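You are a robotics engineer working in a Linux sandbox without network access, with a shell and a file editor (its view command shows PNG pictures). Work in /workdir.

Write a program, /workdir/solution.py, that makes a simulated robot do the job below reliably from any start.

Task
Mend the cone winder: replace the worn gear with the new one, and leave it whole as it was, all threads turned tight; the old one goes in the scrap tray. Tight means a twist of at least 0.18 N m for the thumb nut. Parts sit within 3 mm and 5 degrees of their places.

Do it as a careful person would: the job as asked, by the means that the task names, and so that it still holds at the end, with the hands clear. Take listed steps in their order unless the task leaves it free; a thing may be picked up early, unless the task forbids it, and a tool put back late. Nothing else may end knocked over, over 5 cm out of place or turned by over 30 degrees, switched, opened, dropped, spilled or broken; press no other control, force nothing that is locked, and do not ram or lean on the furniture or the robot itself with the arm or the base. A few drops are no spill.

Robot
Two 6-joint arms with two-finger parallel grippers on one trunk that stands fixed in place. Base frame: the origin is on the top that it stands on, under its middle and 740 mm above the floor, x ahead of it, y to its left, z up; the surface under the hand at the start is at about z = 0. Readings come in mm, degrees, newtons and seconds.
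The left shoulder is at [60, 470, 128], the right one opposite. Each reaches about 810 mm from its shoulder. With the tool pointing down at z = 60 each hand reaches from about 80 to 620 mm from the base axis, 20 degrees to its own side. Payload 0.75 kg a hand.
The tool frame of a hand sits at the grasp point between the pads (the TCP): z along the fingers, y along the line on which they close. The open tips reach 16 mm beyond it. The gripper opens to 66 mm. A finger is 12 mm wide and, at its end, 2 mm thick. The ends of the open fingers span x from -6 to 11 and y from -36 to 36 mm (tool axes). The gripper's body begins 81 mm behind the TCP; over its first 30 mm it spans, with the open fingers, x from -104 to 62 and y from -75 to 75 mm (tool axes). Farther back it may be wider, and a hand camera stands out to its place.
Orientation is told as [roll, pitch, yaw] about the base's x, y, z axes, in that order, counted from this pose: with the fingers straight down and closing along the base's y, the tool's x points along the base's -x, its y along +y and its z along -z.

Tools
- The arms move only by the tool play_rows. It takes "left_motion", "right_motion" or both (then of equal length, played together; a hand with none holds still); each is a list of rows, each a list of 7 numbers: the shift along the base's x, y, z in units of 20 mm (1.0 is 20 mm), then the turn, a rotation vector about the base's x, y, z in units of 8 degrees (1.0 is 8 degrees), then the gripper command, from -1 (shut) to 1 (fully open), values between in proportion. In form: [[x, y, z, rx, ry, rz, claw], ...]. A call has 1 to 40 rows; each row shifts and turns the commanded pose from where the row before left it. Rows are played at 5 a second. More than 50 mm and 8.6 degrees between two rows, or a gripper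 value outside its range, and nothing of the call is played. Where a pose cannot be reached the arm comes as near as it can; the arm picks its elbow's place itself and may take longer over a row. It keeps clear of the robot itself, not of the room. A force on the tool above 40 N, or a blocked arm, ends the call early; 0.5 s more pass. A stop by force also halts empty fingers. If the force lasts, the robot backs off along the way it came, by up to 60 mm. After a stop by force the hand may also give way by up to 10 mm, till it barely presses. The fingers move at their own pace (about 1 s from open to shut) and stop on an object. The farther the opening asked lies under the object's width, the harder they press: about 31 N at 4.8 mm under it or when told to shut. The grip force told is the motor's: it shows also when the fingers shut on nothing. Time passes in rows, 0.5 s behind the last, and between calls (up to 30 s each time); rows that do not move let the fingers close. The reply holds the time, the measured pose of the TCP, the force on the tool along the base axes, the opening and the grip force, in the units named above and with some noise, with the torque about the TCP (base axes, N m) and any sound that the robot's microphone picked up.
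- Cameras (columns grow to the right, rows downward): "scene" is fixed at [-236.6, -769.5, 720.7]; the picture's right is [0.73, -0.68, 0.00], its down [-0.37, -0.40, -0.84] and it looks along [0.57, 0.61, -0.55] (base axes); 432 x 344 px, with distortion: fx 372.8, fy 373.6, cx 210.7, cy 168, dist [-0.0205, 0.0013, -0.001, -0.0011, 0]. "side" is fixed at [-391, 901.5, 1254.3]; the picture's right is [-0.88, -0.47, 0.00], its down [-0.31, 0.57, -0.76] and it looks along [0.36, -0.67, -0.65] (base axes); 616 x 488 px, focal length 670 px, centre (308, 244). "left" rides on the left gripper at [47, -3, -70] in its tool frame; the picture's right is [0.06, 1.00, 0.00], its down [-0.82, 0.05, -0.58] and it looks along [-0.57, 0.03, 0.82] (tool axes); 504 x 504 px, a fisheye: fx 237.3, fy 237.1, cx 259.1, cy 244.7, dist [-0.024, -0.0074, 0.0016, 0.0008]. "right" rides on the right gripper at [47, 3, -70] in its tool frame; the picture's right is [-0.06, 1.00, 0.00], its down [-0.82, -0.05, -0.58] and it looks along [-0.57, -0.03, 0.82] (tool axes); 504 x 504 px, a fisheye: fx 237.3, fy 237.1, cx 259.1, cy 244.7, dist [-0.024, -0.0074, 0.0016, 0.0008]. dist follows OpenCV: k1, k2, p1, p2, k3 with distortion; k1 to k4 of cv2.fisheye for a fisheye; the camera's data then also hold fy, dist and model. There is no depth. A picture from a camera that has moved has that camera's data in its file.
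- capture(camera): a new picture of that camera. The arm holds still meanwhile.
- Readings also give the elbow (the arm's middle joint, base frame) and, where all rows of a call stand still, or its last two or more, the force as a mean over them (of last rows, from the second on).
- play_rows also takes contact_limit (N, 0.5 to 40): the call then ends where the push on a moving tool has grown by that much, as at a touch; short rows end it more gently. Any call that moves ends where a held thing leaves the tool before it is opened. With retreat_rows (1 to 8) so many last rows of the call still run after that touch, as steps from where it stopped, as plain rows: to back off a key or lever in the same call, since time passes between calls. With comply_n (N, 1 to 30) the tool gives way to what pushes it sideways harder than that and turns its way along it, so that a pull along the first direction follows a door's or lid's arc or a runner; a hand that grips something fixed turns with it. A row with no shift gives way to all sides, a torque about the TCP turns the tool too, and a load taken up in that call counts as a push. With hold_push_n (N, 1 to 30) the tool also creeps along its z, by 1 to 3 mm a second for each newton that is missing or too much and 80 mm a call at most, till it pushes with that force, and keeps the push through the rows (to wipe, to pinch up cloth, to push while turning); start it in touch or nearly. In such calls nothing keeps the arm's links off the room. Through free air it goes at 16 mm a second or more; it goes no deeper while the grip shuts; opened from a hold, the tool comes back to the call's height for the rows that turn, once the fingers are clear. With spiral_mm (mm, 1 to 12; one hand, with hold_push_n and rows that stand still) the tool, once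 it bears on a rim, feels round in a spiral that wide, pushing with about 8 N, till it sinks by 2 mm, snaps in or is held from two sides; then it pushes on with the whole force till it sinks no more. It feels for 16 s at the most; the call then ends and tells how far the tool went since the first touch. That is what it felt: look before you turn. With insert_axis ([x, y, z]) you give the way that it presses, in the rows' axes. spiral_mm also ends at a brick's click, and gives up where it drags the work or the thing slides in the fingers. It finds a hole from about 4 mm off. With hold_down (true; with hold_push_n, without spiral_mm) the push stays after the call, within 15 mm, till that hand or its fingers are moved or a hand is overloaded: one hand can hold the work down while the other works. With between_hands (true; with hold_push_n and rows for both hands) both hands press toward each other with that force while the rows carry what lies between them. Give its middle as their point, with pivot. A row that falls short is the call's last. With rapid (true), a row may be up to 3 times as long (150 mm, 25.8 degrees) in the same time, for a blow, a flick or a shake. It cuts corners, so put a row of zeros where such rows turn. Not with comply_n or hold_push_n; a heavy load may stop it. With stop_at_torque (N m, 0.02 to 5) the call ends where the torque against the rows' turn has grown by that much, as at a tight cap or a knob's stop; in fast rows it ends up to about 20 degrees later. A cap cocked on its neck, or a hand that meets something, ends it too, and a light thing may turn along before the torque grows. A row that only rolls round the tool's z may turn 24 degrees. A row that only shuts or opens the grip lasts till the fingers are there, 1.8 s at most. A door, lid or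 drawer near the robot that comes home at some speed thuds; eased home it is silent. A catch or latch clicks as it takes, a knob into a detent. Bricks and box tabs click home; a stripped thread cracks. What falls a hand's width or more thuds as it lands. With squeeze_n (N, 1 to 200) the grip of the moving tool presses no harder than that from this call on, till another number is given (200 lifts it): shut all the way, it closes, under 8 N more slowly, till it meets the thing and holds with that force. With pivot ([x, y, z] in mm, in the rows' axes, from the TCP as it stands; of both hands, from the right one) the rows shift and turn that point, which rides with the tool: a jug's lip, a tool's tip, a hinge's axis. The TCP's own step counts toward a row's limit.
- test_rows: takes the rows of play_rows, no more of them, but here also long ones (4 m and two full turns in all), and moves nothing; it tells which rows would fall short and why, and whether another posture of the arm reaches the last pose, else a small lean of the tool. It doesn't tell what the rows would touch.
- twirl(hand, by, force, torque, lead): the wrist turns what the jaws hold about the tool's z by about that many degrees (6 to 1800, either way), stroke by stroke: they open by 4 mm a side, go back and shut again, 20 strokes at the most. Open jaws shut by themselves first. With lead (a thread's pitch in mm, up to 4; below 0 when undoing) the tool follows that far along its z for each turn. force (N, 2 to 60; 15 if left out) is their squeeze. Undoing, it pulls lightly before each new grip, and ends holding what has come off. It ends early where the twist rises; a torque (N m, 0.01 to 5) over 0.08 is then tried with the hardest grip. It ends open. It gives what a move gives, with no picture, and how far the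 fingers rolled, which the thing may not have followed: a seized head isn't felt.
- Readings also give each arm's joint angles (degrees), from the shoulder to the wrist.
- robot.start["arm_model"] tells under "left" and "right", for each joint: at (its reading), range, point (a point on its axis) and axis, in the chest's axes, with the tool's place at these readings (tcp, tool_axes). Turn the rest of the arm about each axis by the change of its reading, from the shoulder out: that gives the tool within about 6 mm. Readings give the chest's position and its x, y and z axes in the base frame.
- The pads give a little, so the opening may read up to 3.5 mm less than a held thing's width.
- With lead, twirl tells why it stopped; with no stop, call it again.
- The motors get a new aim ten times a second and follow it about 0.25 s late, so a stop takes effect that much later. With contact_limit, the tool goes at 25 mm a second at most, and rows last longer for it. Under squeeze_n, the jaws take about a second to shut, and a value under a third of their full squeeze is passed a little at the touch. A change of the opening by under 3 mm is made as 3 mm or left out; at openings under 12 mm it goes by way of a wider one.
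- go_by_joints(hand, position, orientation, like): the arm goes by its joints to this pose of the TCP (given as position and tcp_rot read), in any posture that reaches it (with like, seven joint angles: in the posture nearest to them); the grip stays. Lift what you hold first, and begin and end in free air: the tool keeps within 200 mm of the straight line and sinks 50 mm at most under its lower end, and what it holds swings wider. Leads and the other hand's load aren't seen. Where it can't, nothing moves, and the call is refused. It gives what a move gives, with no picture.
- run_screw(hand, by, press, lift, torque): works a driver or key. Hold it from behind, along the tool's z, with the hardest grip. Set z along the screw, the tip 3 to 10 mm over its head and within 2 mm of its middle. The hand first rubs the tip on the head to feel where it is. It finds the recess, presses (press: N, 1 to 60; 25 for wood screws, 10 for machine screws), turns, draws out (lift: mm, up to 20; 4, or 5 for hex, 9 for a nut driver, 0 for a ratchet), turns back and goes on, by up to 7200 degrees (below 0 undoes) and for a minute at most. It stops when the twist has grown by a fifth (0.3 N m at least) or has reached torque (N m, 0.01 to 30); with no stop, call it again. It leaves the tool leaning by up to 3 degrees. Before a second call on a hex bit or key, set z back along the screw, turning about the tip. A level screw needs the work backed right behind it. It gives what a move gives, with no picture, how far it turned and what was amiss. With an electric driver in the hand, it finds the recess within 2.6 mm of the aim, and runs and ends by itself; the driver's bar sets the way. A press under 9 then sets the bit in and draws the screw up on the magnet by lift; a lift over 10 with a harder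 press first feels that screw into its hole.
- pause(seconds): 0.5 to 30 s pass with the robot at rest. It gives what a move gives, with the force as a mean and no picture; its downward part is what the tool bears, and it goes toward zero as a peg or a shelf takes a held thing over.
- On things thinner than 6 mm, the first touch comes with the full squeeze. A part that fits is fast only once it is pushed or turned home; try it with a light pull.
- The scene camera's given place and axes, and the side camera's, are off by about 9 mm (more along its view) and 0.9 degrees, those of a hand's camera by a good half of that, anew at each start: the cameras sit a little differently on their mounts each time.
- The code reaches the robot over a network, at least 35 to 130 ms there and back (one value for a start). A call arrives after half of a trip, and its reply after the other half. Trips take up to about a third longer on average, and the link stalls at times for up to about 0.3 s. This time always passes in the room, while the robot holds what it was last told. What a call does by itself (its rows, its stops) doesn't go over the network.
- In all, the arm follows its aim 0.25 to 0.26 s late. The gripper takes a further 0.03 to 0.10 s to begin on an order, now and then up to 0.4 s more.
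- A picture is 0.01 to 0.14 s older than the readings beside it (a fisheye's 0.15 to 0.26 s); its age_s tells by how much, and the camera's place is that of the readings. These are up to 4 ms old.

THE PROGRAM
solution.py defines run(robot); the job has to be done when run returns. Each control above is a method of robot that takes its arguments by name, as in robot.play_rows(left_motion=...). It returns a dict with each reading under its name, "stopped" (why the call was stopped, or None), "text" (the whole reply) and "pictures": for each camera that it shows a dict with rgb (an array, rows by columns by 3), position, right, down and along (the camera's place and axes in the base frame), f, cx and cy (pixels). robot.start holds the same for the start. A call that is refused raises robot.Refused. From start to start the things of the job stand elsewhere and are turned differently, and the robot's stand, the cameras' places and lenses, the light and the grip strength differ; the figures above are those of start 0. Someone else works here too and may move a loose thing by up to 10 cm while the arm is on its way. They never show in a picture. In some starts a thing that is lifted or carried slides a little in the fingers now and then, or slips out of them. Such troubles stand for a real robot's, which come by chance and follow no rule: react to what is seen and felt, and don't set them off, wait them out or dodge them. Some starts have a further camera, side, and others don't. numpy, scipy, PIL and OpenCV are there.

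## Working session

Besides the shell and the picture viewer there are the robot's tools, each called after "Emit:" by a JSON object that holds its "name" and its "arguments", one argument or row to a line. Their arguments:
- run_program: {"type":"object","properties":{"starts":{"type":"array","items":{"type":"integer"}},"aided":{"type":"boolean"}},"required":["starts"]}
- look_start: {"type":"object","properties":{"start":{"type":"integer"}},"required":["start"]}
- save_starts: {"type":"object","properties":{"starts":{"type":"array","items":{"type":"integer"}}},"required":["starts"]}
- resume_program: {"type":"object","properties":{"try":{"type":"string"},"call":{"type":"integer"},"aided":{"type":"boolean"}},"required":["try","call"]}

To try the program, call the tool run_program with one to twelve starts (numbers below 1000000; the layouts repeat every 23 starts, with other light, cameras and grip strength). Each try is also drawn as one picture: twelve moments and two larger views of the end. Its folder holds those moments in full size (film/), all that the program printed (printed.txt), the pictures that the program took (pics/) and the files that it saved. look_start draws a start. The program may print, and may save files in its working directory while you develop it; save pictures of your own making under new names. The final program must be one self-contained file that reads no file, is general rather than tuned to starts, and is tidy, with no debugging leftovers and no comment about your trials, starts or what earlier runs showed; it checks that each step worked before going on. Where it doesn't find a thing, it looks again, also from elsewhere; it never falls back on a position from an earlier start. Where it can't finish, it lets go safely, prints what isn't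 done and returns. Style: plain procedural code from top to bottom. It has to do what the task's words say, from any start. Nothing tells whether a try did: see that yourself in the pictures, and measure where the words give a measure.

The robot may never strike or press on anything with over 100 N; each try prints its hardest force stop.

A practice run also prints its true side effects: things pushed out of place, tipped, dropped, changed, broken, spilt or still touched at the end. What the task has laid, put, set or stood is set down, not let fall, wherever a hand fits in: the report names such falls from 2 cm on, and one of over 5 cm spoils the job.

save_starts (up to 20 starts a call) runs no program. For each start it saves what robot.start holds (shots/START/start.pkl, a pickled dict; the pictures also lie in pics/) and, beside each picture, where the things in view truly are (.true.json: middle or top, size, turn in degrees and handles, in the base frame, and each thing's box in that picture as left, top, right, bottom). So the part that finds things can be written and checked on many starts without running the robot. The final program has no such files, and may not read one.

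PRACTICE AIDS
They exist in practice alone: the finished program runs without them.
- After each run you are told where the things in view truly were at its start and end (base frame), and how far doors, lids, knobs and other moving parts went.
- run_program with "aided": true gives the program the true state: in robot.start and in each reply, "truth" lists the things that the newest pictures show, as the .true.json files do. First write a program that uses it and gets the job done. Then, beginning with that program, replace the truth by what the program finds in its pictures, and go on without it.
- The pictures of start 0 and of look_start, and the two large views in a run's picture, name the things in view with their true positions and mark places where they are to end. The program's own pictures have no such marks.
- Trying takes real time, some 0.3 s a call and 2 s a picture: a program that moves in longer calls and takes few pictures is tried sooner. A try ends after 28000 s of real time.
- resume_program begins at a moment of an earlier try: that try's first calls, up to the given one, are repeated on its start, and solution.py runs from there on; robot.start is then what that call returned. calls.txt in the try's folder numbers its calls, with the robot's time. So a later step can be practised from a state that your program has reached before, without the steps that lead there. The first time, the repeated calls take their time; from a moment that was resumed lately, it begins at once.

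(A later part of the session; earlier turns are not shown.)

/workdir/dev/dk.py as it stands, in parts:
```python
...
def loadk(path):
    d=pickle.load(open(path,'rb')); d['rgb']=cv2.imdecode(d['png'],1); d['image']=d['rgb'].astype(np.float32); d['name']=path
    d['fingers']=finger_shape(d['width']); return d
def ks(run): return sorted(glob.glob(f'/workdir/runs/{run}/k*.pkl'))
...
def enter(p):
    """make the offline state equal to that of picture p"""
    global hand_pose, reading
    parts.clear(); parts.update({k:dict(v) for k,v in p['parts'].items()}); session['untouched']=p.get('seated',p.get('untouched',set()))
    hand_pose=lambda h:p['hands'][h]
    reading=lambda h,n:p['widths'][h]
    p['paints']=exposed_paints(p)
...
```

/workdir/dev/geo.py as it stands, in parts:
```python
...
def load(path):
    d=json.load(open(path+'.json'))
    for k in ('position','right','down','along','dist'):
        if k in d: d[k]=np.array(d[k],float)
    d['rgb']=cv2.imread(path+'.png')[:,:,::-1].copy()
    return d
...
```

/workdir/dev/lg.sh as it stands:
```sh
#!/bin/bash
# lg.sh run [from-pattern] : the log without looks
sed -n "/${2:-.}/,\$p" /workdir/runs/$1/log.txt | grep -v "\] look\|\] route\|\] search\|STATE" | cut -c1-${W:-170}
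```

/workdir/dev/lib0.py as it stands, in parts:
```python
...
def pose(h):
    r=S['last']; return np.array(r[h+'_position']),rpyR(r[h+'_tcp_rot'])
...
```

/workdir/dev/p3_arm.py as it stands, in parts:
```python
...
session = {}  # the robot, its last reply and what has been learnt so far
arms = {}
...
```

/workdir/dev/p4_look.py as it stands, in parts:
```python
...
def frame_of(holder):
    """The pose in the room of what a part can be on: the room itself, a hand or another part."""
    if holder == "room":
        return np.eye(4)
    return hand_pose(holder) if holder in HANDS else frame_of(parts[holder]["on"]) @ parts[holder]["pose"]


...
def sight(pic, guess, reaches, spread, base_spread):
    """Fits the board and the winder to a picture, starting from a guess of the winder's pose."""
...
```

```bash
cd /workdir; cat dev/final.py; cat dev/mk.sh; cat dev/lost.py; cat dev/drop.py; cat dev/e45.py; cat dev/dk.py; cat dev/e21.py
```

```text
import re
s=''.join(open(f'/workdir/dev/{f}.py').read() for f in ('p1_vision','p2_shapes','p3_arm','p4_look','p5_handle','p6_job'))
out=[l for l in s.split('\n') if not re.match(r'\s*(log\(|keep\(|status\(|truth\(|DEV\b)',l)]
s='\n'.join(out)
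assert not re.search(r'(?<![.\w])(log|keep|status|truth)\(|DEV',s)
open('/workdir/solution.py','w').write(s)
compile(s,'solution.py','exec')
print(len(out),'lines; longest',max(map(len,out)))
#!/bin/bash
# mk.sh [extra.py ...]; env FROM="run step", UNTIL=step
cd /workdir; cat dev/p1_vision.py dev/p2_shapes.py dev/p3_arm.py dev/p4_look.py dev/p5_handle.py dev/p6_job.py dev/hooks.py > solution.py
if [ -n "$FROM" ]; then set -- "$@"; r=${FROM% *}; s=${FROM#* }; echo "DEV['from'] = ('$r', $s)" >> solution.py
  t=$(grep "STATE $s " runs/$r/log.txt | awk '{print $4}'); echo "resume $r call $(awk -v t=$t '$2<=t+0.051{n=$1}END{print n}' runs/$r/calls.txt)"; fi
if [ -n "$UNTIL" ]; then echo "DEV['until'] = $UNTIL" >> solution.py; fi
for f in "$@"; do cat $f >> solution.py; done
python3 -m py_compile solution.py && rm -rf __pycache__
_load_state = load_state
def load_state(robot, path):
    _load_state(robot, path)
    use("pause", seconds=0.5); use("pause", seconds=0.5)
    for h in HANDS:
        swing(h, hand_pose(h)); set_opening(h, 66)
    lose(DEV.get("lost", "bridge"))
import zlib
_follow = follow
def follow(hand, poses, **options):
    if "plan" not in DEV:
        rng = np.random.default_rng(zlib.crc32(session["robot"].start["pictures"]["left"]["rgb"].tobytes()))
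        DEV["plan"] = DEV.get("given") or {int(s): float(np.exp(rng.uniform(np.log(15), np.log(260)))) for s in rng.choice(range(4, 14), DEV.get("drops", 3), replace=False)}
        log("PLAN", DEV["plan"])
    step = DEV["step"]
    if load_of(hand) and step in DEV["plan"] and not has_dropped(hand) and not (step in (8, 9) and hand == "left"):
        at = hand_pose(hand)
        for n, T in enumerate(poses):
            DEV["plan"][step] -= size(T[:3, 3] - at[:3, 3]); at = T
            if DEV["plan"][step] < 0:
                del DEV["plan"][step]
                _follow(hand, poses[:n + 1], **options)
                name = load_of(hand); log("DROP", name, middle_of(name, frame_of(name)))
                set_opening(hand, 66); set_opening(hand, 0); truth(name.split()[0] if "gear" in name else name)
                return _follow(hand, poses[n:], **options)
    return _follow(hand, poses, **options)
exec(open("/workdir/dev/dk.py").read())
import time as _t
np.set_printoptions(precision=2, suppress=True, linewidth=200)
def log(*a):
    if a[0]!='search': print('     ',*a)
for run,n,idx,name in (('069_start654',3,(13,15,16,19),'head'),('069_start650',5,(-1,),'nut')):
    a,p,*s=pickle.load(open(f'/workdir/runs/{run}/state_{n}.pkl','rb')); arms.update(a); session.update(*s)
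    for i in idx:
        p=loadk(ks(run)[i]); enter(p); t=_t.time(); session['last seen'][name]=0
        if name not in parts:
            f=search(p,name,(hand_pose(p['hand'])@pose((35,0,0)))[:2,3]); note(name,f[1],f[2]); print(f[:2])
        print(confirm(p,name))
        if name not in parts: continue
        c=choose_grip(p['hand'],name); print(run,i,c and (c[0],(frame_of(name)@c[1])[:3,3],angle_between(c[1][:3,2],-Z),angle_between((frame_of(name)@c[1])[:3,2],-Z)),round(_t.time()-t,1))
import sys; sys.path.insert(0,"/workdir/dev")
from dv import *
import pickle,glob
for f in ('p2_shapes','p3_arm','p4_look','p5_handle','p6_job'): exec(open(f'/workdir/dev/{f}.py').read())
def loadk(path):
    d=pickle.load(open(path,'rb')); d['rgb']=cv2.imdecode(d['png'],1); d['image']=d['rgb'].astype(np.float32); d['name']=path
    d['fingers']=finger_shape(d['width']); return d
def ks(run): return sorted(glob.glob(f'/workdir/runs/{run}/k*.pkl'))
def plane(pic,T,z,x0,x1,y0,y1,res=0.125):
    xs=np.arange(x0,x1,res); ys=np.arange(y0,y1,res); P=np.stack(np.meshgrid(xs,ys,[z]),-1)[:,:,0]
    return sample(pic['rgb'],project(pic,apply(T,P)))[:,:,::-1].copy()

def log(*a): print(*a)
def keep(p): pass
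def enter(p):
    """make the offline state equal to that of picture p"""
    global hand_pose, reading
    parts.clear(); parts.update({k:dict(v) for k,v in p['parts'].items()}); session['untouched']=p.get('seated',p.get('untouched',set()))
    hand_pose=lambda h:p['hands'][h]
    reading=lambda h,n:p['widths'][h]
    p['paints']=exposed_paints(p)
PLAIN=tones(list(PAINTS.values()))
from dk import *
run=sys.argv[1]; sel=[int(a) for a in sys.argv[2].split(',')]
K=ks(run); K={int(k.split('_')[-1][:-4]):k for k in K}
ims=[loadk(K[i])['rgb'][:,:,::-1] for i in sel]
cols=int(sys.argv[3])
while len(ims)%cols: ims.append(ims[0]*0)
cv2.imwrite('/workdir/v/a1.png',np.vstack([np.hstack(ims[i:i+cols]) for i in range(0,len(ims),cols)]))
```

```bash
cd /workdir/dev; python3 e21.py 073_start671 19,20,21,22 2; W=200 ./lg.sh 073_start671 "STEP 5" | head -50
```

```text
[160] STEP 5 pull_off crank 90 10
[168] trim 1 [0.15 0.34 0.31] [-0.49  0.06 -0.08  0.23]
[170] steady right [  1.86 -15.27  97.2 ] [ 26.45  28.47 -82.04] F [2.5, 5.1, 9.0] M [0.0, 0.01, -0.01] w 15.8 0.2 None []
[187] trim 4 [0.03 0.19 0.52] [-0.51  0.38 -0.04  0.16]
[188] shut crank left [ 0.51 77.01 91.25] [-7.78  8.18 89.61] F [0.8, -0.9, -0.4] M [0.09, 0.01, 0.02] w 25.0 31.4 None []
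[191] pull left [  3.14  73.4  127.85] [-9.7   8.6  89.77] F [0.6, -0.3, -2.3] M [-0.04, -0.08, -0.01] w 25.0 31.0 None ['heard: pop']
[192] grip crank 108 0.92 [ 0.02  0.13  0.14  0.1  -0.62 -0.13] 11
[215] DROP crank [ -4.8  208.97 137.35]
[218] TRUE winder crank [343.0, 186.0, 26.0] 160.0 146
[218] Mishap: the crank has slipped out of the fingers
[655] Stopped, as the crank was not found. Not done: take the crank off; take the nut off; take the bridge off; put the worn gear in the tray; put the new gear in; put the bridge back; put the nut bac
```

View /workdir/v/a1.png

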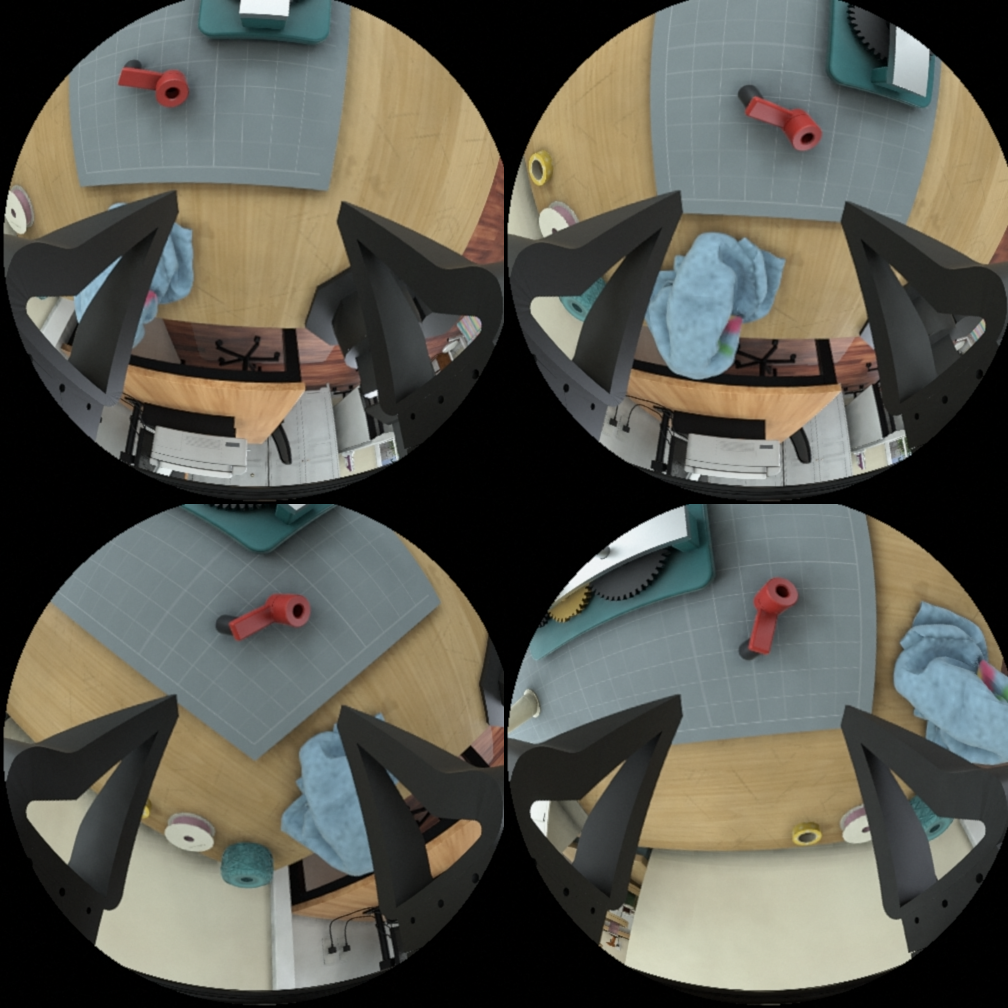

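```bash
cd /workdir/dev; for s in 663 669 670; do echo == $s; grep -n -A14 "DROP bridge" ../runs/073_start$s/log.txt | grep -v "search bridge\|route\|sight\|learn" | cut -c1-200 | tail -8; grep "slid\|confirm bridge" ../runs/073_start$s/log.txt | tail -2 | cut -c1-200; ls ../runs/073_start$s/k*.pkl | tail -2; done; for s in 648 649 650 651 652 653 654 655 656 657 658 659; do grep -h -A1 "DROP bridge" ../runs/069_start$s/log.txt | cut -c1-100; done | paste - - ; for s in 660 661 662 663 664 665 666 667 668 669 670 671; do grep -h -A1 "DROP bridge" ../runs/073_start$s/log.txt | grep -v '^--' | cut -c1-100; done | paste - -
```

```text
== 663
301-[667] TRUE bridge plate [323.0, 48.0, 16.0] -90.0 0
302-[667] Mishap: the bridge has slipped out of the fingers
305-[682] look left bo161/161 ba221/267 [-0.53 -0.04 -0.13  0.03 -0.05  0.02] [ 30.  79. 189.] [0.47 0.06 0.05] [-0.2  -0.08  0.03]
306-[682] look left bo161/161 ba219/269 [-0.09  0.05 -0.    0.    0.04  0.04] [ 30.  79. 189.] [0.71 0.12 0.15] [-0.2  -0.08  0.03]
307-[682] look left bo161/161 ba217/269 [-0.1   0.01 -0.    0.    0.04  0.04] [ 30.  79. 189.] [0.72 0.06 0.15] [-0.2  -0.08  0.03]
308-[682] look left bo161/161 ba219/269 [-0.1   0.09 -0.01  0.    0.04  0.04] [ 30.  79. 189.] [0.71 0.19 0.15] [-0.2  -0.08  0.03]
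309-[682] search seat bridge 4 0.02 [ 0.02  0.   -0.17 -0.    0.01  0.01]
310-[682] search perched bridge 0 0 [ 0.02  0.   -0.17 -0.    0.01  0.01]
[682] slid 217 1.0 [68.51 37.89 16.  ] [ 0.01  1.   -0.  ] [0. 0. 1.]
../runs/073_start663/k0654.9_51.pkl
../runs/073_start663/k0682.0_52.pkl
== 669
164-[431] TRUE bridge plate [325.0, 34.0, 16.0] -90.0 180
165-[431] Mishap: the bridge has slipped out of the fingers
168-[447] look left bo158/158 ba191/280 [ 0.34  0.11  0.13 -0.   -0.03  0.01] [ 10.  65. 191.] [-0.01 -0.44 -0.14] [-0.11 -0.65 -0.03]
169-[447] look left bo158/158 ba191/280 [ 0.22  0.09  0.08  0.01 -0.06  0.  ] [ 10.  65. 191.] [-0.07 -0.43 -0.17] [-0.11 -0.65 -0.03]
170-[447] look left bo158/158 ba192/280 [ 0.22  0.05  0.09  0.01 -0.05  0.  ] [ 10.  65. 191.] [-0.07 -0.48 -0.17] [-0.11 -0.65 -0.03]
171-[447] look left bo158/158 ba193/280 [ 0.22  0.13  0.08  0.01 -0.06  0.  ] [ 10.  65. 191.] [-0.07 -0.37 -0.18] [-0.11 -0.65 -0.03]
172-[447] search seat bridge 9 0.05 [-0.    0.   -0.05 -0.01  0.   -0.01]
173-[447] search perched bridge 0 0 [-0.    0.   -0.05 -0.01  0.   -0.01]
[447] slid 208 1.0 [69.62 23.72 16.03] [-0.  1. -0.] [0. 0. 1.]
[454] confirm bridge 245 0.99 [69.98  3.76 11.18] [ 0.    0.02 57.3 ] [ 0.29  0.04  0.06 -0.02 -0.    0.03]
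../runs/073_start669/k0447.1_30.pkl
../runs/073_start669/k0454.1_31.pkl
== 670
330-[720] TRUE bridge plate [326.0, 87.0, 16.0] -90.0 0
331-[720] Mishap: the bridge has slipped out of the fingers
334-[734] look left bo141/141 ba163/225 [ 0.03  0.28 -0.21 -0.    0.05  0.06] [ 69. 111. 190.] [-0.58  0.67 -0.16] [-0.44  0.63 -0.09]
335-[734] look left bo142/142 ba162/225 [-0.05  0.1  -0.14  0.02  0.03  0.03] [ 69. 111. 190.] [-0.69  0.58 -0.21] [-0.44  0.63 -0.09]
336-[734] look left bo142/142 ba163/225 [-0.05  0.05 -0.13  0.02  0.03  0.03] [ 69. 111. 190.] [-0.69  0.53 -0.21] [-0.44  0.63 -0.09]
337-[734] look left bo142/142 ba162/225 [-0.05  0.13 -0.14  0.01  0.03  0.03] [ 69. 111. 190.] [-0.7   0.63 -0.22] [-0.44  0.63 -0.09]
340-[734] slid 309 0.987220447284345 [71.08 77.12 16.1 ] [ 0.  1. -0.] [-0.  0.  1.]
342-[750] Stopped, as neither hand can get at the bridge. Not done: put the bridge back; put the nut back and turn it tight; put the head back; put the crank back; check the tray and take the hands aw
[734] slid 309 0.987220447284345 [71.08 77.12 16.1 ] [ 0.  1. -0.] [-0.  0.  1.]
../runs/073_start670/k0707.7_60.pkl
../runs/073_start670/k0733.9_61.pkl
[435] DROP bridge [ 0.64 20.11 85.19]	[438] TRUE bridge plate [254.0, 30.0, 62.0] -90.0 0
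--	[614] DROP bridge [130.43 119.5   53.42]
[617] TRUE bridge plate [386.0, 129.0, 16.0] -90.0 0	[584] DROP bridge [130.74 121.44  36.38]
[587] TRUE bridge plate [386.0, 131.0, 16.0] -90.0 0	[467] DROP bridge [ 0.5  20.41 73.03]
[470] TRUE bridge plate [255.0, 31.0, 62.0] -90.0 0	[841] DROP bridge [127.89 120.39  77.1 ]
[844] TRUE bridge plate [383.0, 130.0, 16.0] -90.0 0	[623] DROP bridge [127.86 119.93  52.58]
[626] TRUE bridge plate [332.0, 180.0, 16.0] -90.0 0	[489] DROP bridge [ 0.59 19.8  79.15]
[492] TRUE bridge plate [255.0, 30.0, 62.0] -90.0 0	[449] DROP bridge [-1.04 20.88 83.62]
[452] TRUE bridge plate [255.0, 29.0, 62.0] -90.0 0	
[574] DROP bridge [ 90.43  88.73 104.53]	[576] TRUE bridge plate [356.0, 100.0, 16.0] -96.0 0
[1506] DROP bridge [ 0.2  20.67 73.91]	[1509] TRUE bridge plate [255.0, 30.0, 62.0] -90.0 0
[1672] DROP bridge [129.66 121.19  52.54]	[1676] TRUE bridge plate [385.0, 131.0, 16.0] -90.0 0
[544] DROP bridge [11.44 40.23 99.63]	[546] TRUE bridge plate [347.0, 48.0, 16.0] -91.0 0
[664] DROP bridge [ 26.5   42.56 110.76]	[667] TRUE bridge plate [323.0, 48.0, 16.0] -90.0 0
[676] DROP bridge [105.7  104.72 107.37]	[679] TRUE bridge plate [361.0, 115.0, 16.0] -90.0 0
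[730] DROP bridge [127.88 120.58  74.85]	[733] TRUE bridge plate [383.0, 130.0, 16.0] -90.0 0
[428] DROP bridge [ 11.01  28.93 107.06]	[431] TRUE bridge plate [325.0, 34.0, 16.0] -90.0 180
[531] DROP bridge [ -2.74  21.09 101.04]	[534] TRUE bridge plate [255.0, 30.0, 62.0] -90.0 0
[717] DROP bridge [ 71.34  77.85 108.22]	[720] TRUE bridge plate [326.0, 87.0, 16.0] -90.0 0
```

```bash
cd /workdir/dev; grep -v "search \|look \|sight\|learn" ../runs/073_start661/log.txt | awk -F'[][]' '$2>=140 && $2<=1000' | cut -c1-170 | head -90
```

```text
[144] trim 2 [1.14 0.49 0.03] [-0.46  0.22 -1.01  0.56]
[145] shut head right [  0.76 -58.35  92.48] [ 22.39  24.56 -83.34] F [1.1, 0.2, 1.1] M [-0.07, 0.11, 0.03] w 34.9 32.6 None []
[148] pull right [  2.81 -54.47 133.17] [ 24.68  25.41 -83.23] F [1.4, 0.6, -1.5] M [-0.03, -0.03, 0.0] w 34.9 31.8 None ['heard: pop']
[148] grip head 28 0.7 [ 0.11  0.09  0.81 -0.23  2.28 -0.  ] 28
[153] route left [  1.  33. 153.] [ 20. 230. 195.] 45 at 195 14
[159] DROP head [  2.52 -48.68 155.35]
[162] TRUE winding head [229.0, 189.0, 29.0] -150.0 100
[162] Mishap: the head has slipped out of the fingers
[168] route right [  2. -56. 177.] [  20. -230.  195.] -40 at 195 14
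[174] route right [  21. -231.  195.] [  8. -82. 170.] -80 at 195 14
[178] route right [  8. -82. 170.] [ 41. -86. 170.] -80 at 170 14
[182] route right [ 40. -87. 168.] [ 67. -82. 170.] -30 at 170 14
[189] route right [ 67. -83. 169.] [ -88. -171.  170.] -80 at 170 14
[197] route right [ -87. -170.  170.] [ -37. -103.  170.] -80 at 170 14
[200] route right [ -37. -104.  170.] [ -4. -71. 170.] -30 at 170 14
[206] route right [ -4. -71. 170.] [ -3. -40. 170.] 20 at 170 14
[211] route right [ -3. -40. 170.] [ -74. -153.  170.] -30 at 170 14
[218] route right [ -74. -151.  170.] [ -70. -130.  170.] 20 at 170 14
[222] route right [ -70. -130.  170.] [-190.  -50.  170.] -35 at 170 14
[229] route right [-190.  -50.  171.] [-62. -12. 170.] -80 at 171 14
[234] route right [-63. -13. 169.] [  78. -152.  170.] -80 at 170 14
[238] route right [  77. -151.  170.] [ 78. -12. 170.] -80 at 170 14
[242] route right [ 77. -11. 169.] [ -62. -152.  170.] -80 at 170 14
[247] route right [ -62. -151.  170.] [ -14. -244.  170.] -80 at 170 14
[250] route right [ -15. -244.  170.] [  26. -364.  170.] -80 at 170 14
[254] route right [  26. -366.  169.] [ 136. -184.  170.] -80 at 170 14
[258] route right [ 135. -184.  170.] [-104. -124.  170.] -80 at 170 14
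[262] route right [-104. -124.  171.] [106. -34. 170.] -80 at 171 14
[267] route right [106. -34. 165.] [-104. -364.  170.] -80 at 170 14
[274] route right [-104. -365.  170.] [ 37. -48. 230.] 0 at 230 14
[280] route right [ 36. -46. 230.] [ 68. -64. 230.] 0 at 230 14
[284] route right [ 68. -64. 233.] [  7. -58. 230.] 0 at 233 14
[288] route right [  7. -58. 229.] [ -63. -153.  230.] 0 at 230 14
[292] route right [ -63. -153.  229.] [ -80. -130.  230.] 50 at 230 14
[297] route right [ -80. -130.  229.] [-15. -85. 230.] 0 at 230 14
[302] route right [-15. -85. 230.] [-106. -117.  230.] 100 at 230 14
[308] route right [-107. -117.  231.] [-44.  -2. 230.] -45 at 231 14
[317] route right [-43.  -2. 229.] [-227.  -81.  230.] 0 at 230 14
[321] route right [-228.  -79.  229.] [-216.  -35.  230.] 0 at 260 14
[325] route right [ 130. -190.  170.] [-327. -132.  230.] -90 at 230 14
[325] route right [-215.  -35.  229.] [ 130. -190.  170.] 0 at 229 14
[346] route right [-327. -132.  228.] [ 107. -118.  230.] 0 at 230 7
[360] route right [ 106. -116.  227.] [ 96.  -2. 130.] -45 at 157 14
[368] route right [ 95.  -2. 128.] [ -33. -118.  230.] 0 at 150 14
[374] route right [ -36. -117.  232.] [  15. -210.  230.] 0 at 232 14
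[377] route right [  14. -210.  231.] [  55. -330.  230.] 0 at 231 14
[381] route right [  55. -330.  231.] [ 165. -150.  230.] 0 at 231 14
[386] route right [ 163. -151.  226.] [-75. -90. 230.] 0 at 230 14
[390] route right [-75. -90. 230.] [125. -25. 130.] -45 at 160 14
[396] route right [126. -25. 129.] [ -75. -330.  230.] 0 at 160 14
[404] route right [ -74. -332.  231.] [  20. -230.  195.] -40 at 231 14
[410] route left [ 19. 229. 192.] [  2. -13. 170.] 90 at 192 14
[415] route left [130. 190. 170.] [-126.  -78.  170.] 135 at 170 14
[415] route left [  2. -13. 172.] [130. 190. 170.] 90 at 172 14
[436] route left [130. 190. 170.] [-82. -60. 170.] 40 at 170 14
[436] route left [-128.  -79.  168.] [130. 190. 170.] 40 at 170 14
[455] route left [-82. -61. 169.] [-86. -58. 170.] 35 at 170 14
[458] route left [-86. -59. 167.] [-214.  -82.  170.] 0 at 170 14
[463] route left [130. 190. 170.] [-331.  115.  170.] 90 at 170 14
[463] route left [-214.  -84.  164.] [130. 190. 170.] 0 at 170 7
[482] route left [-330.  116.  168.] [-256.  144.  170.] 90 at 170 14
[485] route left [-254.  142.  168.] [-309.  100.  170.] 90 at 170 14
[489] route left [-310.  101.  170.] [-233.   86.  195.] 90 at 225 7
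[493] route left [130. 190. 170.] [-186.  -33.  195.] 0 at 195 14
[493] route left [-233.   85.  193.] [130. 190. 170.] 90 at 193 14
[493] Looking from elsewhere, as the way is out of the left arm's reach
[493] route left [-233.   85.  193.] [-68.  57. 170.] 90 at 193 14
[493] Looking from elsewhere, as the way is out of the left arm's reach
[493] route left [-233.   85.  193.] [ 40. -14. 170.] 90 at 193 14
[493] Looking from elsewhere, as the way is out of the left arm's reach
[493] route left [-233.   85.  193.] [ 72.  57. 170.] 90 at 193 14
[493] Looking from elsewhere, as the way is out of the left arm's reach
[493] route left [-233.   85.  193.] [-76. -48. 170.] 90 at 193 7
[493] Looking from elsewhere, as the way is out of the left arm's reach
[493] route left [-233.   85.  193.] [-20. 245. 170.] 90 at 193 14
[493] Looking from elsewhere, as the way is out of the left arm's reach
[493] route left [-233.   85.  193.] [ 20. 365. 170.] 90 at 193 14
[493] Looking from elsewhere, as the way is out of the left arm's reach
[493] route left [-233.   85.  193.] [130. 185. 170.] 90 at 193 14
[493] Looking from elsewhere, as the way is out of the left arm's reach
[493] route left [-233.   85.  193.] [-110.  125.  170.] 90 at 193 14
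[493] Looking from elsewhere, as the way is out of the left arm's reach
[493] route left [-233.   85.  193.] [100.  35. 170.] 90 at 193 14
[493] Looking from elsewhere, as the way is out of the left arm's reach
[493] route left [-233.   85.  193.] [-110.  365.  170.] 90 at 193 14
[493] Looking from elsewhere, as the way is out of the left arm's reach
[493] route left [130. 190. 170.] [ -4. -13. 230.] 100 at 230 14
[493] route left [-233.   85.  193.] [130. 190. 170.] 90 at 193 14
[493] Looking from elsewhere, as the way is out of the left arm's reach
[493] route left [130. 190. 170.] [-34.  28. 230.] 10 at 230 14
```

```bash
cd /workdir/dev; grep -v "search \|look \|sight\|learn" ../runs/073_start662/log.txt | awk -F'[][]' '$2>=380 && $2<=560' | cut -c1-190 | head -50
```

```text
[380] twisted left [-0.9   3.58 91.95] [ -0.2   -0.83 103.  ] F [0.1, 1.4, -1.1] M [-0.03, -0.1, -0.04] w 25.5 33.2 None []
[386] nut at 97 0.98 [0.29 0.05 4.11 0.29 0.   0.  ] 4.0
[392] trim 3 [1.21 0.32 0.13] [-0.43  0.14 -1.35  0.51]
[393] shut nut left [-2.69  2.69 92.43] [  0.06  -0.24 133.6 ] F [0.0, -0.9, -0.1] M [0.11, 0.12, -0.01] w 25.2 32.9 None []
[396] twisted left [-1.59 -3.1  92.56] [  -0.73   -1.69 -116.7 ] F [0.1, -0.7, 2.0] M [0.21, 0.09, -0.07] w 25.5 33.1 None []
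[399] twisted left [ 3.39 -0.33 92.5 ] [-0.65 -1.86 -7.11] F [0.5, 0.1, 4.8] M [-0.01, 0.09, 0.03] w 25.2 33.2 None []
[403] twisted left [-0.89  3.79 92.84] [ -0.19  -0.82 103.  ] F [-1.4, 4.8, 6.8] M [0.01, -0.08, -0.05] w 25.2 33.2 None []
[408] nut at 100 0.99 [0.23 0.02 4.99 0.17 0.   0.  ] 5.3
[411] trim 1 [1.2  0.01 0.66] [ 0.23 -0.51 -1.24  0.2 ]
[412] shut nut left [-2.66  2.79 93.25] [  0.07  -0.23 133.9 ] F [-1.2, 1.8, -0.5] M [-0.07, 0.04, 0.0] w 25.2 33.2 None []
[415] twisted left [-1.56 -3.   93.59] [  -0.84   -1.74 -116.69] F [0.9, -2.3, 6.8] M [0.12, 0.05, -0.04] w 25.5 32.4 None []
[418] twisted left [ 3.72 -0.33 93.54] [-0.66 -1.95 -7.01] F [0.8, 2.8, 6.2] M [0.2, 0.06, -0.02] w 25.2 32.7 None []
[421] pull left [ 3.61 -0.44 93.55] [-0.68 -2.05 -6.91] F [1.9, -3.1, -4.9] M [0.05, -0.01, 0.0] w 25.2 33.4 None []
[425] twisted left [-0.97  3.87 93.79] [ -0.43  -1.07 102.79] F [-2.2, 4.0, -7.1] M [-0.09, -0.03, -0.06] w 25.5 32.8 None []
[428] pull left [-1.08  3.87 93.79] [ -0.5   -1.14 103.09] F [2.6, -4.3, -10.3] M [-0.02, 0.12, 0.01] w 25.5 32.9 None []
[434] nut at 98 0.96 [0.24 0.14 6.15 0.3  0.   0.  ] 6.1
[437] trim 1 [0.88 0.01 0.11] [ 0.03 -0.01 -0.91  0.3 ]
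[438] shut nut left [-2.48  2.39 95.36] [ -0.32  -0.44 133.79] F [-2.5, 3.6, -0.4] M [-0.11, -0.03, 0.02] w 25.2 33.7 None []
[441] twisted left [-1.37 -2.8  95.39] [  -0.54   -1.85 -116.3 ] F [-1.4, 0.5, 7.1] M [0.31, 0.12, -0.05] w 25.5 33.2 None []
[444] pull left [-1.47 -2.8  95.39] [  -0.54   -1.85 -116.3 ] F [0.0, -2.5, -5.4] M [-0.08, -0.04, 0.01] w 25.5 33.3 None []
[448] twisted left [ 3.11 -0.12 95.83] [-0.76 -1.93 -7.01] F [-0.6, 0.9, -6.8] M [0.13, -0.03, -0.06] w 25.2 33.0 None []
[450] pull left [ 3.   -0.13 95.83] [-0.68 -2.05 -7.01] F [1.8, -3.8, -6.7] M [-0.1, 0.01, 0.04] w 25.2 33.1 None []
[454] twisted left [-0.68  3.19 96.09] [ -0.67  -0.83 102.49] F [-0.3, 1.5, 4.8] M [-0.01, -0.11, -0.06] w 25.5 33.1 None []
[457] pull left [-0.88  3.18 96.09] [ -0.67  -0.83 102.59] F [2.4, -3.7, -9.7] M [-0.07, 0.0, -0.01] w 25.5 32.7 None []
[463] nut at 100 0.96 [0.05 0.04 7.26 0.11 0.   0.  ] 7.0
[468] trim 2 [0.22 0.73 0.06] [-0.66 -0.36  0.23  0.71]
[469] shut nut left [-1.91  2.53 93.78] [  0.13  -0.42 133.5 ] F [-0.4, -0.5, 1.3] M [0.04, -0.03, 0.03] w 25.2 33.1 None []
[472] twisted left [-1.42 -2.78 93.9 ] [  -0.48   -1.41 -117.  ] F [0.8, -0.5, 1.5] M [0.22, 0.02, -0.06] w 25.5 32.9 None []
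[474] pull left [-1.52 -2.78 93.9 ] [  -0.48   -1.41 -116.9 ] F [1.3, -4.2, -6.9] M [-0.11, -0.02, -0.01] w 25.2 33.1 None []
[479] twisted left [ 3.47  0.21 94.33] [-0.31 -1.7  -7.41] F [-0.6, 1.3, 1.4] M [-0.11, -0.04, 0.0] w 25.2 33.0 None []
[481] pull left [  3.19  -0.16 101.5 ] [-0.97 -2.   -7.2 ] F [0.4, -1.8, -3.1] M [-0.11, -0.02, 0.0] w 25.2 33.1 None []
[484] route left [  4.   1. 111.] [ 73. 210.  47.] -7 at 121 14
[489] grip nut 91 0.88 [ 0.33 -0.05  0.37 -0.01  0.01  0.  ] 0
[492] down nut left [ 73.85 209.18  30.83] [-0.54 -0.39 -7.18] F [-2.8, 1.6, 18.1] M [0.18, 0.22, -0.03] w 25.2 32.6 None []
[496] STATE 6 495.5
[496] STEP 7 take_bridge_off left
[496] route left [ 74. 209.  64.] [ -0.  25. 130.] 90 at 130 14
[504] Mishap: the winder has moved
[510] route left [  2.  23. 158.] [ 20. 230. 195.] 45 at 195 14
[515] route left [ 20. 228. 193.] [ -1.  37. 130.] 90 at 193 14
[536] trim 7 [0.12 0.13 0.08] [-0.19  0.    0.16 -0.12]
[537] shut bridge left [-0.76 37.28 75.34] [ 0.1   0.18 89.92] F [-0.1, 0.2, 0.0] M [0.01, 0.08, 0.0] w 29.4 32.9 None []
[542] grip bridge 233 0.99 [-0.17  0.18  0.23 -0.02  0.05 -0.01] 0
[542] route left [ -0.  38. 100.] [130. 125.  46.] 90 at 120 14
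[544] DROP bridge [11.44 40.23 99.63]
[546] TRUE bridge plate [347.0, 48.0, 16.0] -91.0 0
[546] Mishap: the bridge has slipped out of the fingers
[552] route left [ 13.  45. 141.] [ 20. 230. 195.] 45 at 195 14
[558] route left [ 22. 229. 195.] [ 12.  75. 190.] 90 at 195 14
```

```bash
cd /workdir/dev; awk -F'[][]' '$2>=455 && $2<=530' ../runs/073_start662/log.txt | cut -c1-190 | grep -v twisted | head -40; ls ../runs/073_start662/ | grep "k04[6-9]\|k05[0-2]"; sed -n 95,190p p4_look.py
```

```text
[457] pull left [-0.88  3.18 96.09] [ -0.67  -0.83 102.59] F [2.4, -3.7, -9.7] M [-0.07, 0.0, -0.01] w 25.5 32.7 None []
[463] look left bo72/72 ba157/187 br103/114 nu82/102 [ 0.79  0.01 -0.15  0.06  0.22 -0.04] [-2.  3. 97.] [ 0.24 -0.27  0.03] [ 0.04 -0.26  0.08]
[463] look left bo72/72 ba151/189 br104/114 nu92/103 [ 0.38  0.   -0.14  0.02  0.05 -0.01] [-2.  3. 97.] [-0.05 -0.32  0.04] [ 0.04 -0.26  0.08]
[463] look left bo72/72 ba152/189 br102/115 nu92/103 [ 0.37 -0.08 -0.15  0.02  0.05 -0.01] [-2.  3. 97.] [-0.05 -0.46  0.04] [ 0.04 -0.26  0.08]
[463] look left bo72/72 ba151/189 br104/114 nu88/103 [ 0.37  0.08 -0.15  0.03  0.05 -0.02] [-2.  3. 97.] [-0.05 -0.12  0.04] [ 0.04 -0.26  0.08]
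[463] nut at 100 0.96 [0.05 0.04 7.26 0.11 0.   0.  ] 7.0
[468] trim 2 [0.22 0.73 0.06] [-0.66 -0.36  0.23  0.71]
[469] shut nut left [-1.91  2.53 93.78] [  0.13  -0.42 133.5 ] F [-0.4, -0.5, 1.3] M [0.04, -0.03, 0.03] w 25.2 33.1 None []
[474] pull left [-1.52 -2.78 93.9 ] [  -0.48   -1.41 -116.9 ] F [1.3, -4.2, -6.9] M [-0.11, -0.02, -0.01] w 25.2 33.1 None []
[481] pull left [  3.19  -0.16 101.5 ] [-0.97 -2.   -7.2 ] F [0.4, -1.8, -3.1] M [-0.11, -0.02, 0.0] w 25.2 33.1 None []
[484] route left [  4.   1. 111.] [ 73. 210.  47.] -7 at 121 14
[489] look left bo39/39 ba35/55 br0/0 [-0.74 -0.61  0.81  0.04  0.21  0.09] [ 74. 210.  49.] [-0.18  0.11  0.09] [-0.17 -0.34  0.04]
[489] grip nut 91 0.88 [ 0.33 -0.05  0.37 -0.01  0.01  0.  ] 0
[492] down nut left [ 73.85 209.18  30.83] [-0.54 -0.39 -7.18] F [-2.8, 1.6, 18.1] M [0.18, 0.22, -0.03] w 25.2 32.6 None []
[496] STATE 6 495.5
[496] STEP 7 take_bridge_off left
[496] route left [ 74. 209.  64.] [ -0.  25. 130.] 90 at 130 14
[504] look left bo126/126 ba83/200 br149/176 [ 0.52  0.17 -0.26 -0.04  0.01  0.05] [  1.  24. 130.] [-1.18 -0.32 -0.03] [-0.17 -0.34  0.04]
[504] look left bo126/126 ba164/231 br181/183 [ 0.28 -0.08 -0.26 -0.02 -0.05  0.03] [  1.  24. 130.] [-1.36 11.33 -0.07] [-0.17 -0.34  0.04]
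[504] look left bo126/126 ba97/195 br134/171 [ 0.19  0.01 -0.37 -0.01 -0.07  0.03] [  1.  24. 130.] [-1.45 -5.58 -0.07] [-0.17 -0.34  0.04]
[504] look left bo126/126 ba165/232 br181/183 [ 0.29 -0.02 -0.26 -0.02 -0.05  0.03] [  1.  24. 130.] [-1.35 11.41 -0.07] [-0.17 -0.34  0.04]
[504] Mishap: the winder has moved
[510] route left [  2.  23. 158.] [ 20. 230. 195.] 45 at 195 14
[515] route left [ 20. 228. 193.] [ -1.  37. 130.] 90 at 193 14
[520] look left bo123/123 ba153/198 br167/172 [-0.92 -0.36 -0.34  0.02 -0.23 -0.02] [ -2.  38. 130.] [-1.42 11.62 -0.14] [-1.46 11.44 -0.09]
[522] look left bo94/95 ba123/172 br157/158 [-0.65  0.07 -0.24 -0.03 -0.31 -0.03] [-0. 38. 94.] [-1.42 11.7  -0.1 ] [-1.21 11.67 -0.11]
[522] look left bo94/95 ba96/171 br157/158 [-0.17  0.01 -0.18 -0.02 -0.11 -0.02] [-0. 38. 94.] [-1.04 11.69 -0.08] [-1.21 11.67 -0.11]
[522] look left bo94/95 ba97/171 br157/158 [-0.17 -0.05 -0.18 -0.02 -0.11 -0.02] [-0. 38. 94.] [-1.04 11.6  -0.08] [-1.21 11.67 -0.11]
[522] look left bo95/95 ba96/171 br157/158 [-0.17  0.07 -0.17 -0.03 -0.11 -0.02] [-0. 38. 94.] [-1.04 11.78 -0.08] [-1.21 11.67 -0.11]
k0463.2_34.pkl
k0489.1_35.pkl
k0503.9_36.pkl
k0520.4_37.pkl
k0522.5_38.pkl
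    frame = moved(arms[hand]["first frame"], errors[6:12])
    T, J = chain(hand, q + errors[:6])
    T, R, one, nil = frame @ T, frame[:3, :3], np.eye(3), np.zeros((3, 3))
    lever = np.radians(np.cross(one, T[:3, 3] - frame[:3, 3])).T
    J = np.block([[R @ J[:3], one, lever, T[:3, :3], nil], [R @ J[3:], nil, one, nil, T[:3, :3]]])
    return T @ pose(errors[12:15], errors[15:]), J


def calibrate():
    """Finds both arms' errors and the winder's place on the board from all sightings so far, by a Kalman filter."""
    spread = [2, 2, 2, 3.5, 3, 2.5, 50, 50, 3, 0.3, 0.3, 5, 0.4, 0.3, 0.4, 0.4, 0.4, 0.3]
    places = {"left": slice(3, 21), "right": slice(21, 39)}
    for _ in range(3):
        known, state, doubt = session["errors"], np.zeros(39), np.diag(np.r_[0.4, 0.4, 0.1, spread, spread] ** 2)
        for hand, q, seen, base, noise, drift in session["sightings"]:
            doubt[:3, :3] += drift ** 2 * np.diag([1, 1, 0.2])
            doubt[places[hand], places[hand]][:6, :6] += 0.008 ** 2 * np.eye(6)
            G = np.zeros((9, 39))
            G[:3, :3] = np.eye(3)
            T, G[3:, places[hand]] = modelled(hand, q, known[places[hand]])
            miss = np.r_[base - known[:3], gap(T, seen)] - G @ (state - known)
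            expected = G @ doubt @ G.T
            oddness = max(1.0, miss @ np.linalg.solve(expected + noise, miss) / 20)
            gain = doubt @ G.T @ inv(expected + oddness * noise)
            state, doubt = state + gain @ miss, doubt - gain @ G @ doubt
        session["errors"] = state
    parts["base"]["pose"] = pose((*state[:2], 0), state[2] * Z)
    for hand, place in places.items():
        arm, errors = arms[hand], state[place]
        arm["offsets"], arm["frame"] = errors[:6], moved(arm["first frame"], errors[6:12])
        arm["mount"] = pose(errors[12:15], errors[15:]) @ arm["finger mount"]


# What a picture tells: whether it could be placed at all, how many points of the winder's outline fit and their share
# of all, the camera's pose in the room, the winder's x, y and yaw, and the covariance of these.
Sight = namedtuple("Sight", "placed count share camera base doubt")


def sight(pic, guess, reaches, spread, base_spread):
    """Fits the board and the winder to a picture, starting from a guess of the winder's pose."""
    hand, scene = pic["hand"], scene_of(pic)
    winder = ["base"] + [name for name in parts if place_of(name) == "base"]
    scene.update({name: (SHAPES[name], pic["room"] @ guess @ inv(frame_of("base")) @ frame_of(name)) for name in winder})
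    outside = [name for name in scene if name != hand and place_of(name) != hand]
    movers = [(winder, pic["room"] @ pose(guess[:3, 3]), base_spread * np.array([1, 1, 0, 0, 0, 0.5])),
              (outside, pic["room"] @ pose(hand_pose(hand)[:3, 3]), spread)]
    winder = [name for name in winder if name not in TOOTHED]
    scene, quality, doubt = fit(pic, scene, ["board"] + winder, movers, reaches, set(winder[1:]) - session["untouched"])
    count, share = tally(quality, "board", *winder)
    camera = inv(scene["board"][1])
    base = gap(np.eye(4), camera @ scene["base"][1])[[0, 1, 5]]
    log("look", hand, " ".join(f"{n[:2]}{c}/{s}" for n, (c, s) in quality.items()), gap(hand_pose(hand), camera @ pic["tool"]), hand_pose(hand)[:3, 3].round(), base, session["errors"][:3])
    return Sight(count >= 80 and share >= 0.55, *tally(quality, *winder), camera, base, doubt)


def shows_winder(seen):
    return seen.placed and seen.count >= 40 and seen.share >= 0.55


def learn_from(pic, seen):
    """Learns from a sight where the hand and the winder truly are. Returns whether the winder is clearly seen."""
    hand = pic["hand"]
    if seen.placed:
        signs, floor = np.r_[np.ones(3), -np.ones(6)], np.array([0.3, 0.3, 0.1, 0.25, 0.25, 0.25, 0.06, 0.06, 0.04])
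        noise = seen.doubt * np.outer(signs, signs) + np.diag(floor ** 2)
        shift = seen.base - session["errors"][:3]
        pushed = shows_winder(seen) and shift @ np.linalg.solve(noise[:3, :3], shift) > 16
        sighted, drift = seen.camera @ inv(arms[hand]["finger mount"]), 30 + size(shift) if pushed else session["drift"]
        session["sightings"].append((hand, arms[hand]["q"], sighted, seen.base, noise, drift))
        session["drift"] = 0.03
        calibrate()
        pic["tool"] = inv(arms[hand]["mount"])
        pic["room"] = pic["tool"] @ inv(hand_pose(hand))
    return shows_winder(seen)


def best_sight(pic):
    """The best fit of the winder: where it should be, slid along its length (which shows least), or farther off."""
    known = frame_of("base")
    best = sight(pic, known, (6, 3, 2, 2), (3, 3, 3, 0.7, 0.7, 0.7), 1.5)
    if best.share < 0.85 and len(outline(pic, scene_of(pic), ["base"])["points"]) > 80:
        guesses = [known @ pose(slide * Y) for slide in (0, -8, 8)]
        if not shows_winder(best):
            camera = dict(zip(("right", "down", "along", "position"), inv(pic["room"])[:3].T))
            guesses.append(guess_winder([{**pic, **camera}], known, 108, np.arange(-40, 41, 4)))
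        for guess in guesses:
            seen = sight(pic, guess, (20, 14, 10, 6, 3, 2), (1, 1, 1, 0.3, 0.3, 0.3), 10)
            if shows_winder(seen) and seen.share > best.share + 0.08 and seen.count > best.count + 15:
                best = seen
    return best


def look(hand):
    """Takes a picture and learns from it."""
    pic, before = snap(hand), frame_of("base")
    learn_from(pic, best_sight(pic))
```

```bash
cd /workdir/dev; cat > e46.py <<'E'
exec(open("/workdir/dev/dk.py").read())
np.set_printoptions(precision=2, suppress=True, linewidth=200)
run='073_start662'
a,p,*s=pickle.load(open(f'/workdir/runs/{run}/state_6.pkl','rb')); arms.update(a); session.update(*s)
p=loadk([k for k in ks(run) if k.endswith('_35.pkl')][0]); enter(p)
for sl in (0,6,11.5):
    sight(p,frame_of('base')@pose(sl*Y),(6,3,2,2),(1,1,1,.3,.3,.3),3)
E
python3 e46.py; grep -n "" ../runs/073_start662/calls.txt | awk '$2>=478 && $2<=505' | cut -c1-220; ls ../runs/073_start662/film
```

```text
look left bo39/39 ba33/55 br0/0 [-0.15 -0.06  0.07  0.01  0.05 -0.01] [ 74. 210.  49.] [0.37 1.45 0.07] [-0.17 -0.34  0.04]
look left bo39/39 ba10/55 br0/0 [-0.04  0.05 -0.07  0.02  0.03 -0.01] [ 74. 210.  49.] [-0.36  5.68  0.12] [-0.17 -0.34  0.04]
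look left bo39/39 ba11/58 br0/0 [-0.04  0.05 -0.07  0.02  0.03 -0.01] [ 74. 210.  49.] [-0.39 11.16  0.1 ] [-0.17 -0.34  0.04]
249:249 478.8 s play_rows
250:250 479.5 s play_rows
251:251 481.2 s play_rows
252:252 482.0 s play_rows
253:253 482.7 s play_rows
254:254 484.3 s play_rows
255:255 488.3 s play_rows
256:256 489.1 s go_by_joints
257:257 489.5 s capture
258:258 491.1 s play_rows
259:259 492.3 s play_rows
260:260 493.0 s play_rows
261:261 494.0 s play_rows
262:262 495.5 s play_rows
263:263 496.3 s play_rows
264:264 503.9 s play_rows
265:265 504.4 s capture
00_0s.png
01_42s.png
02_83s.png
03_126s.png
04_195s.png
05_278s.png
06_396s.png
07_548s.png
08_753s.png
09_881s.png
10_1033s.png
11_1161s.png
```

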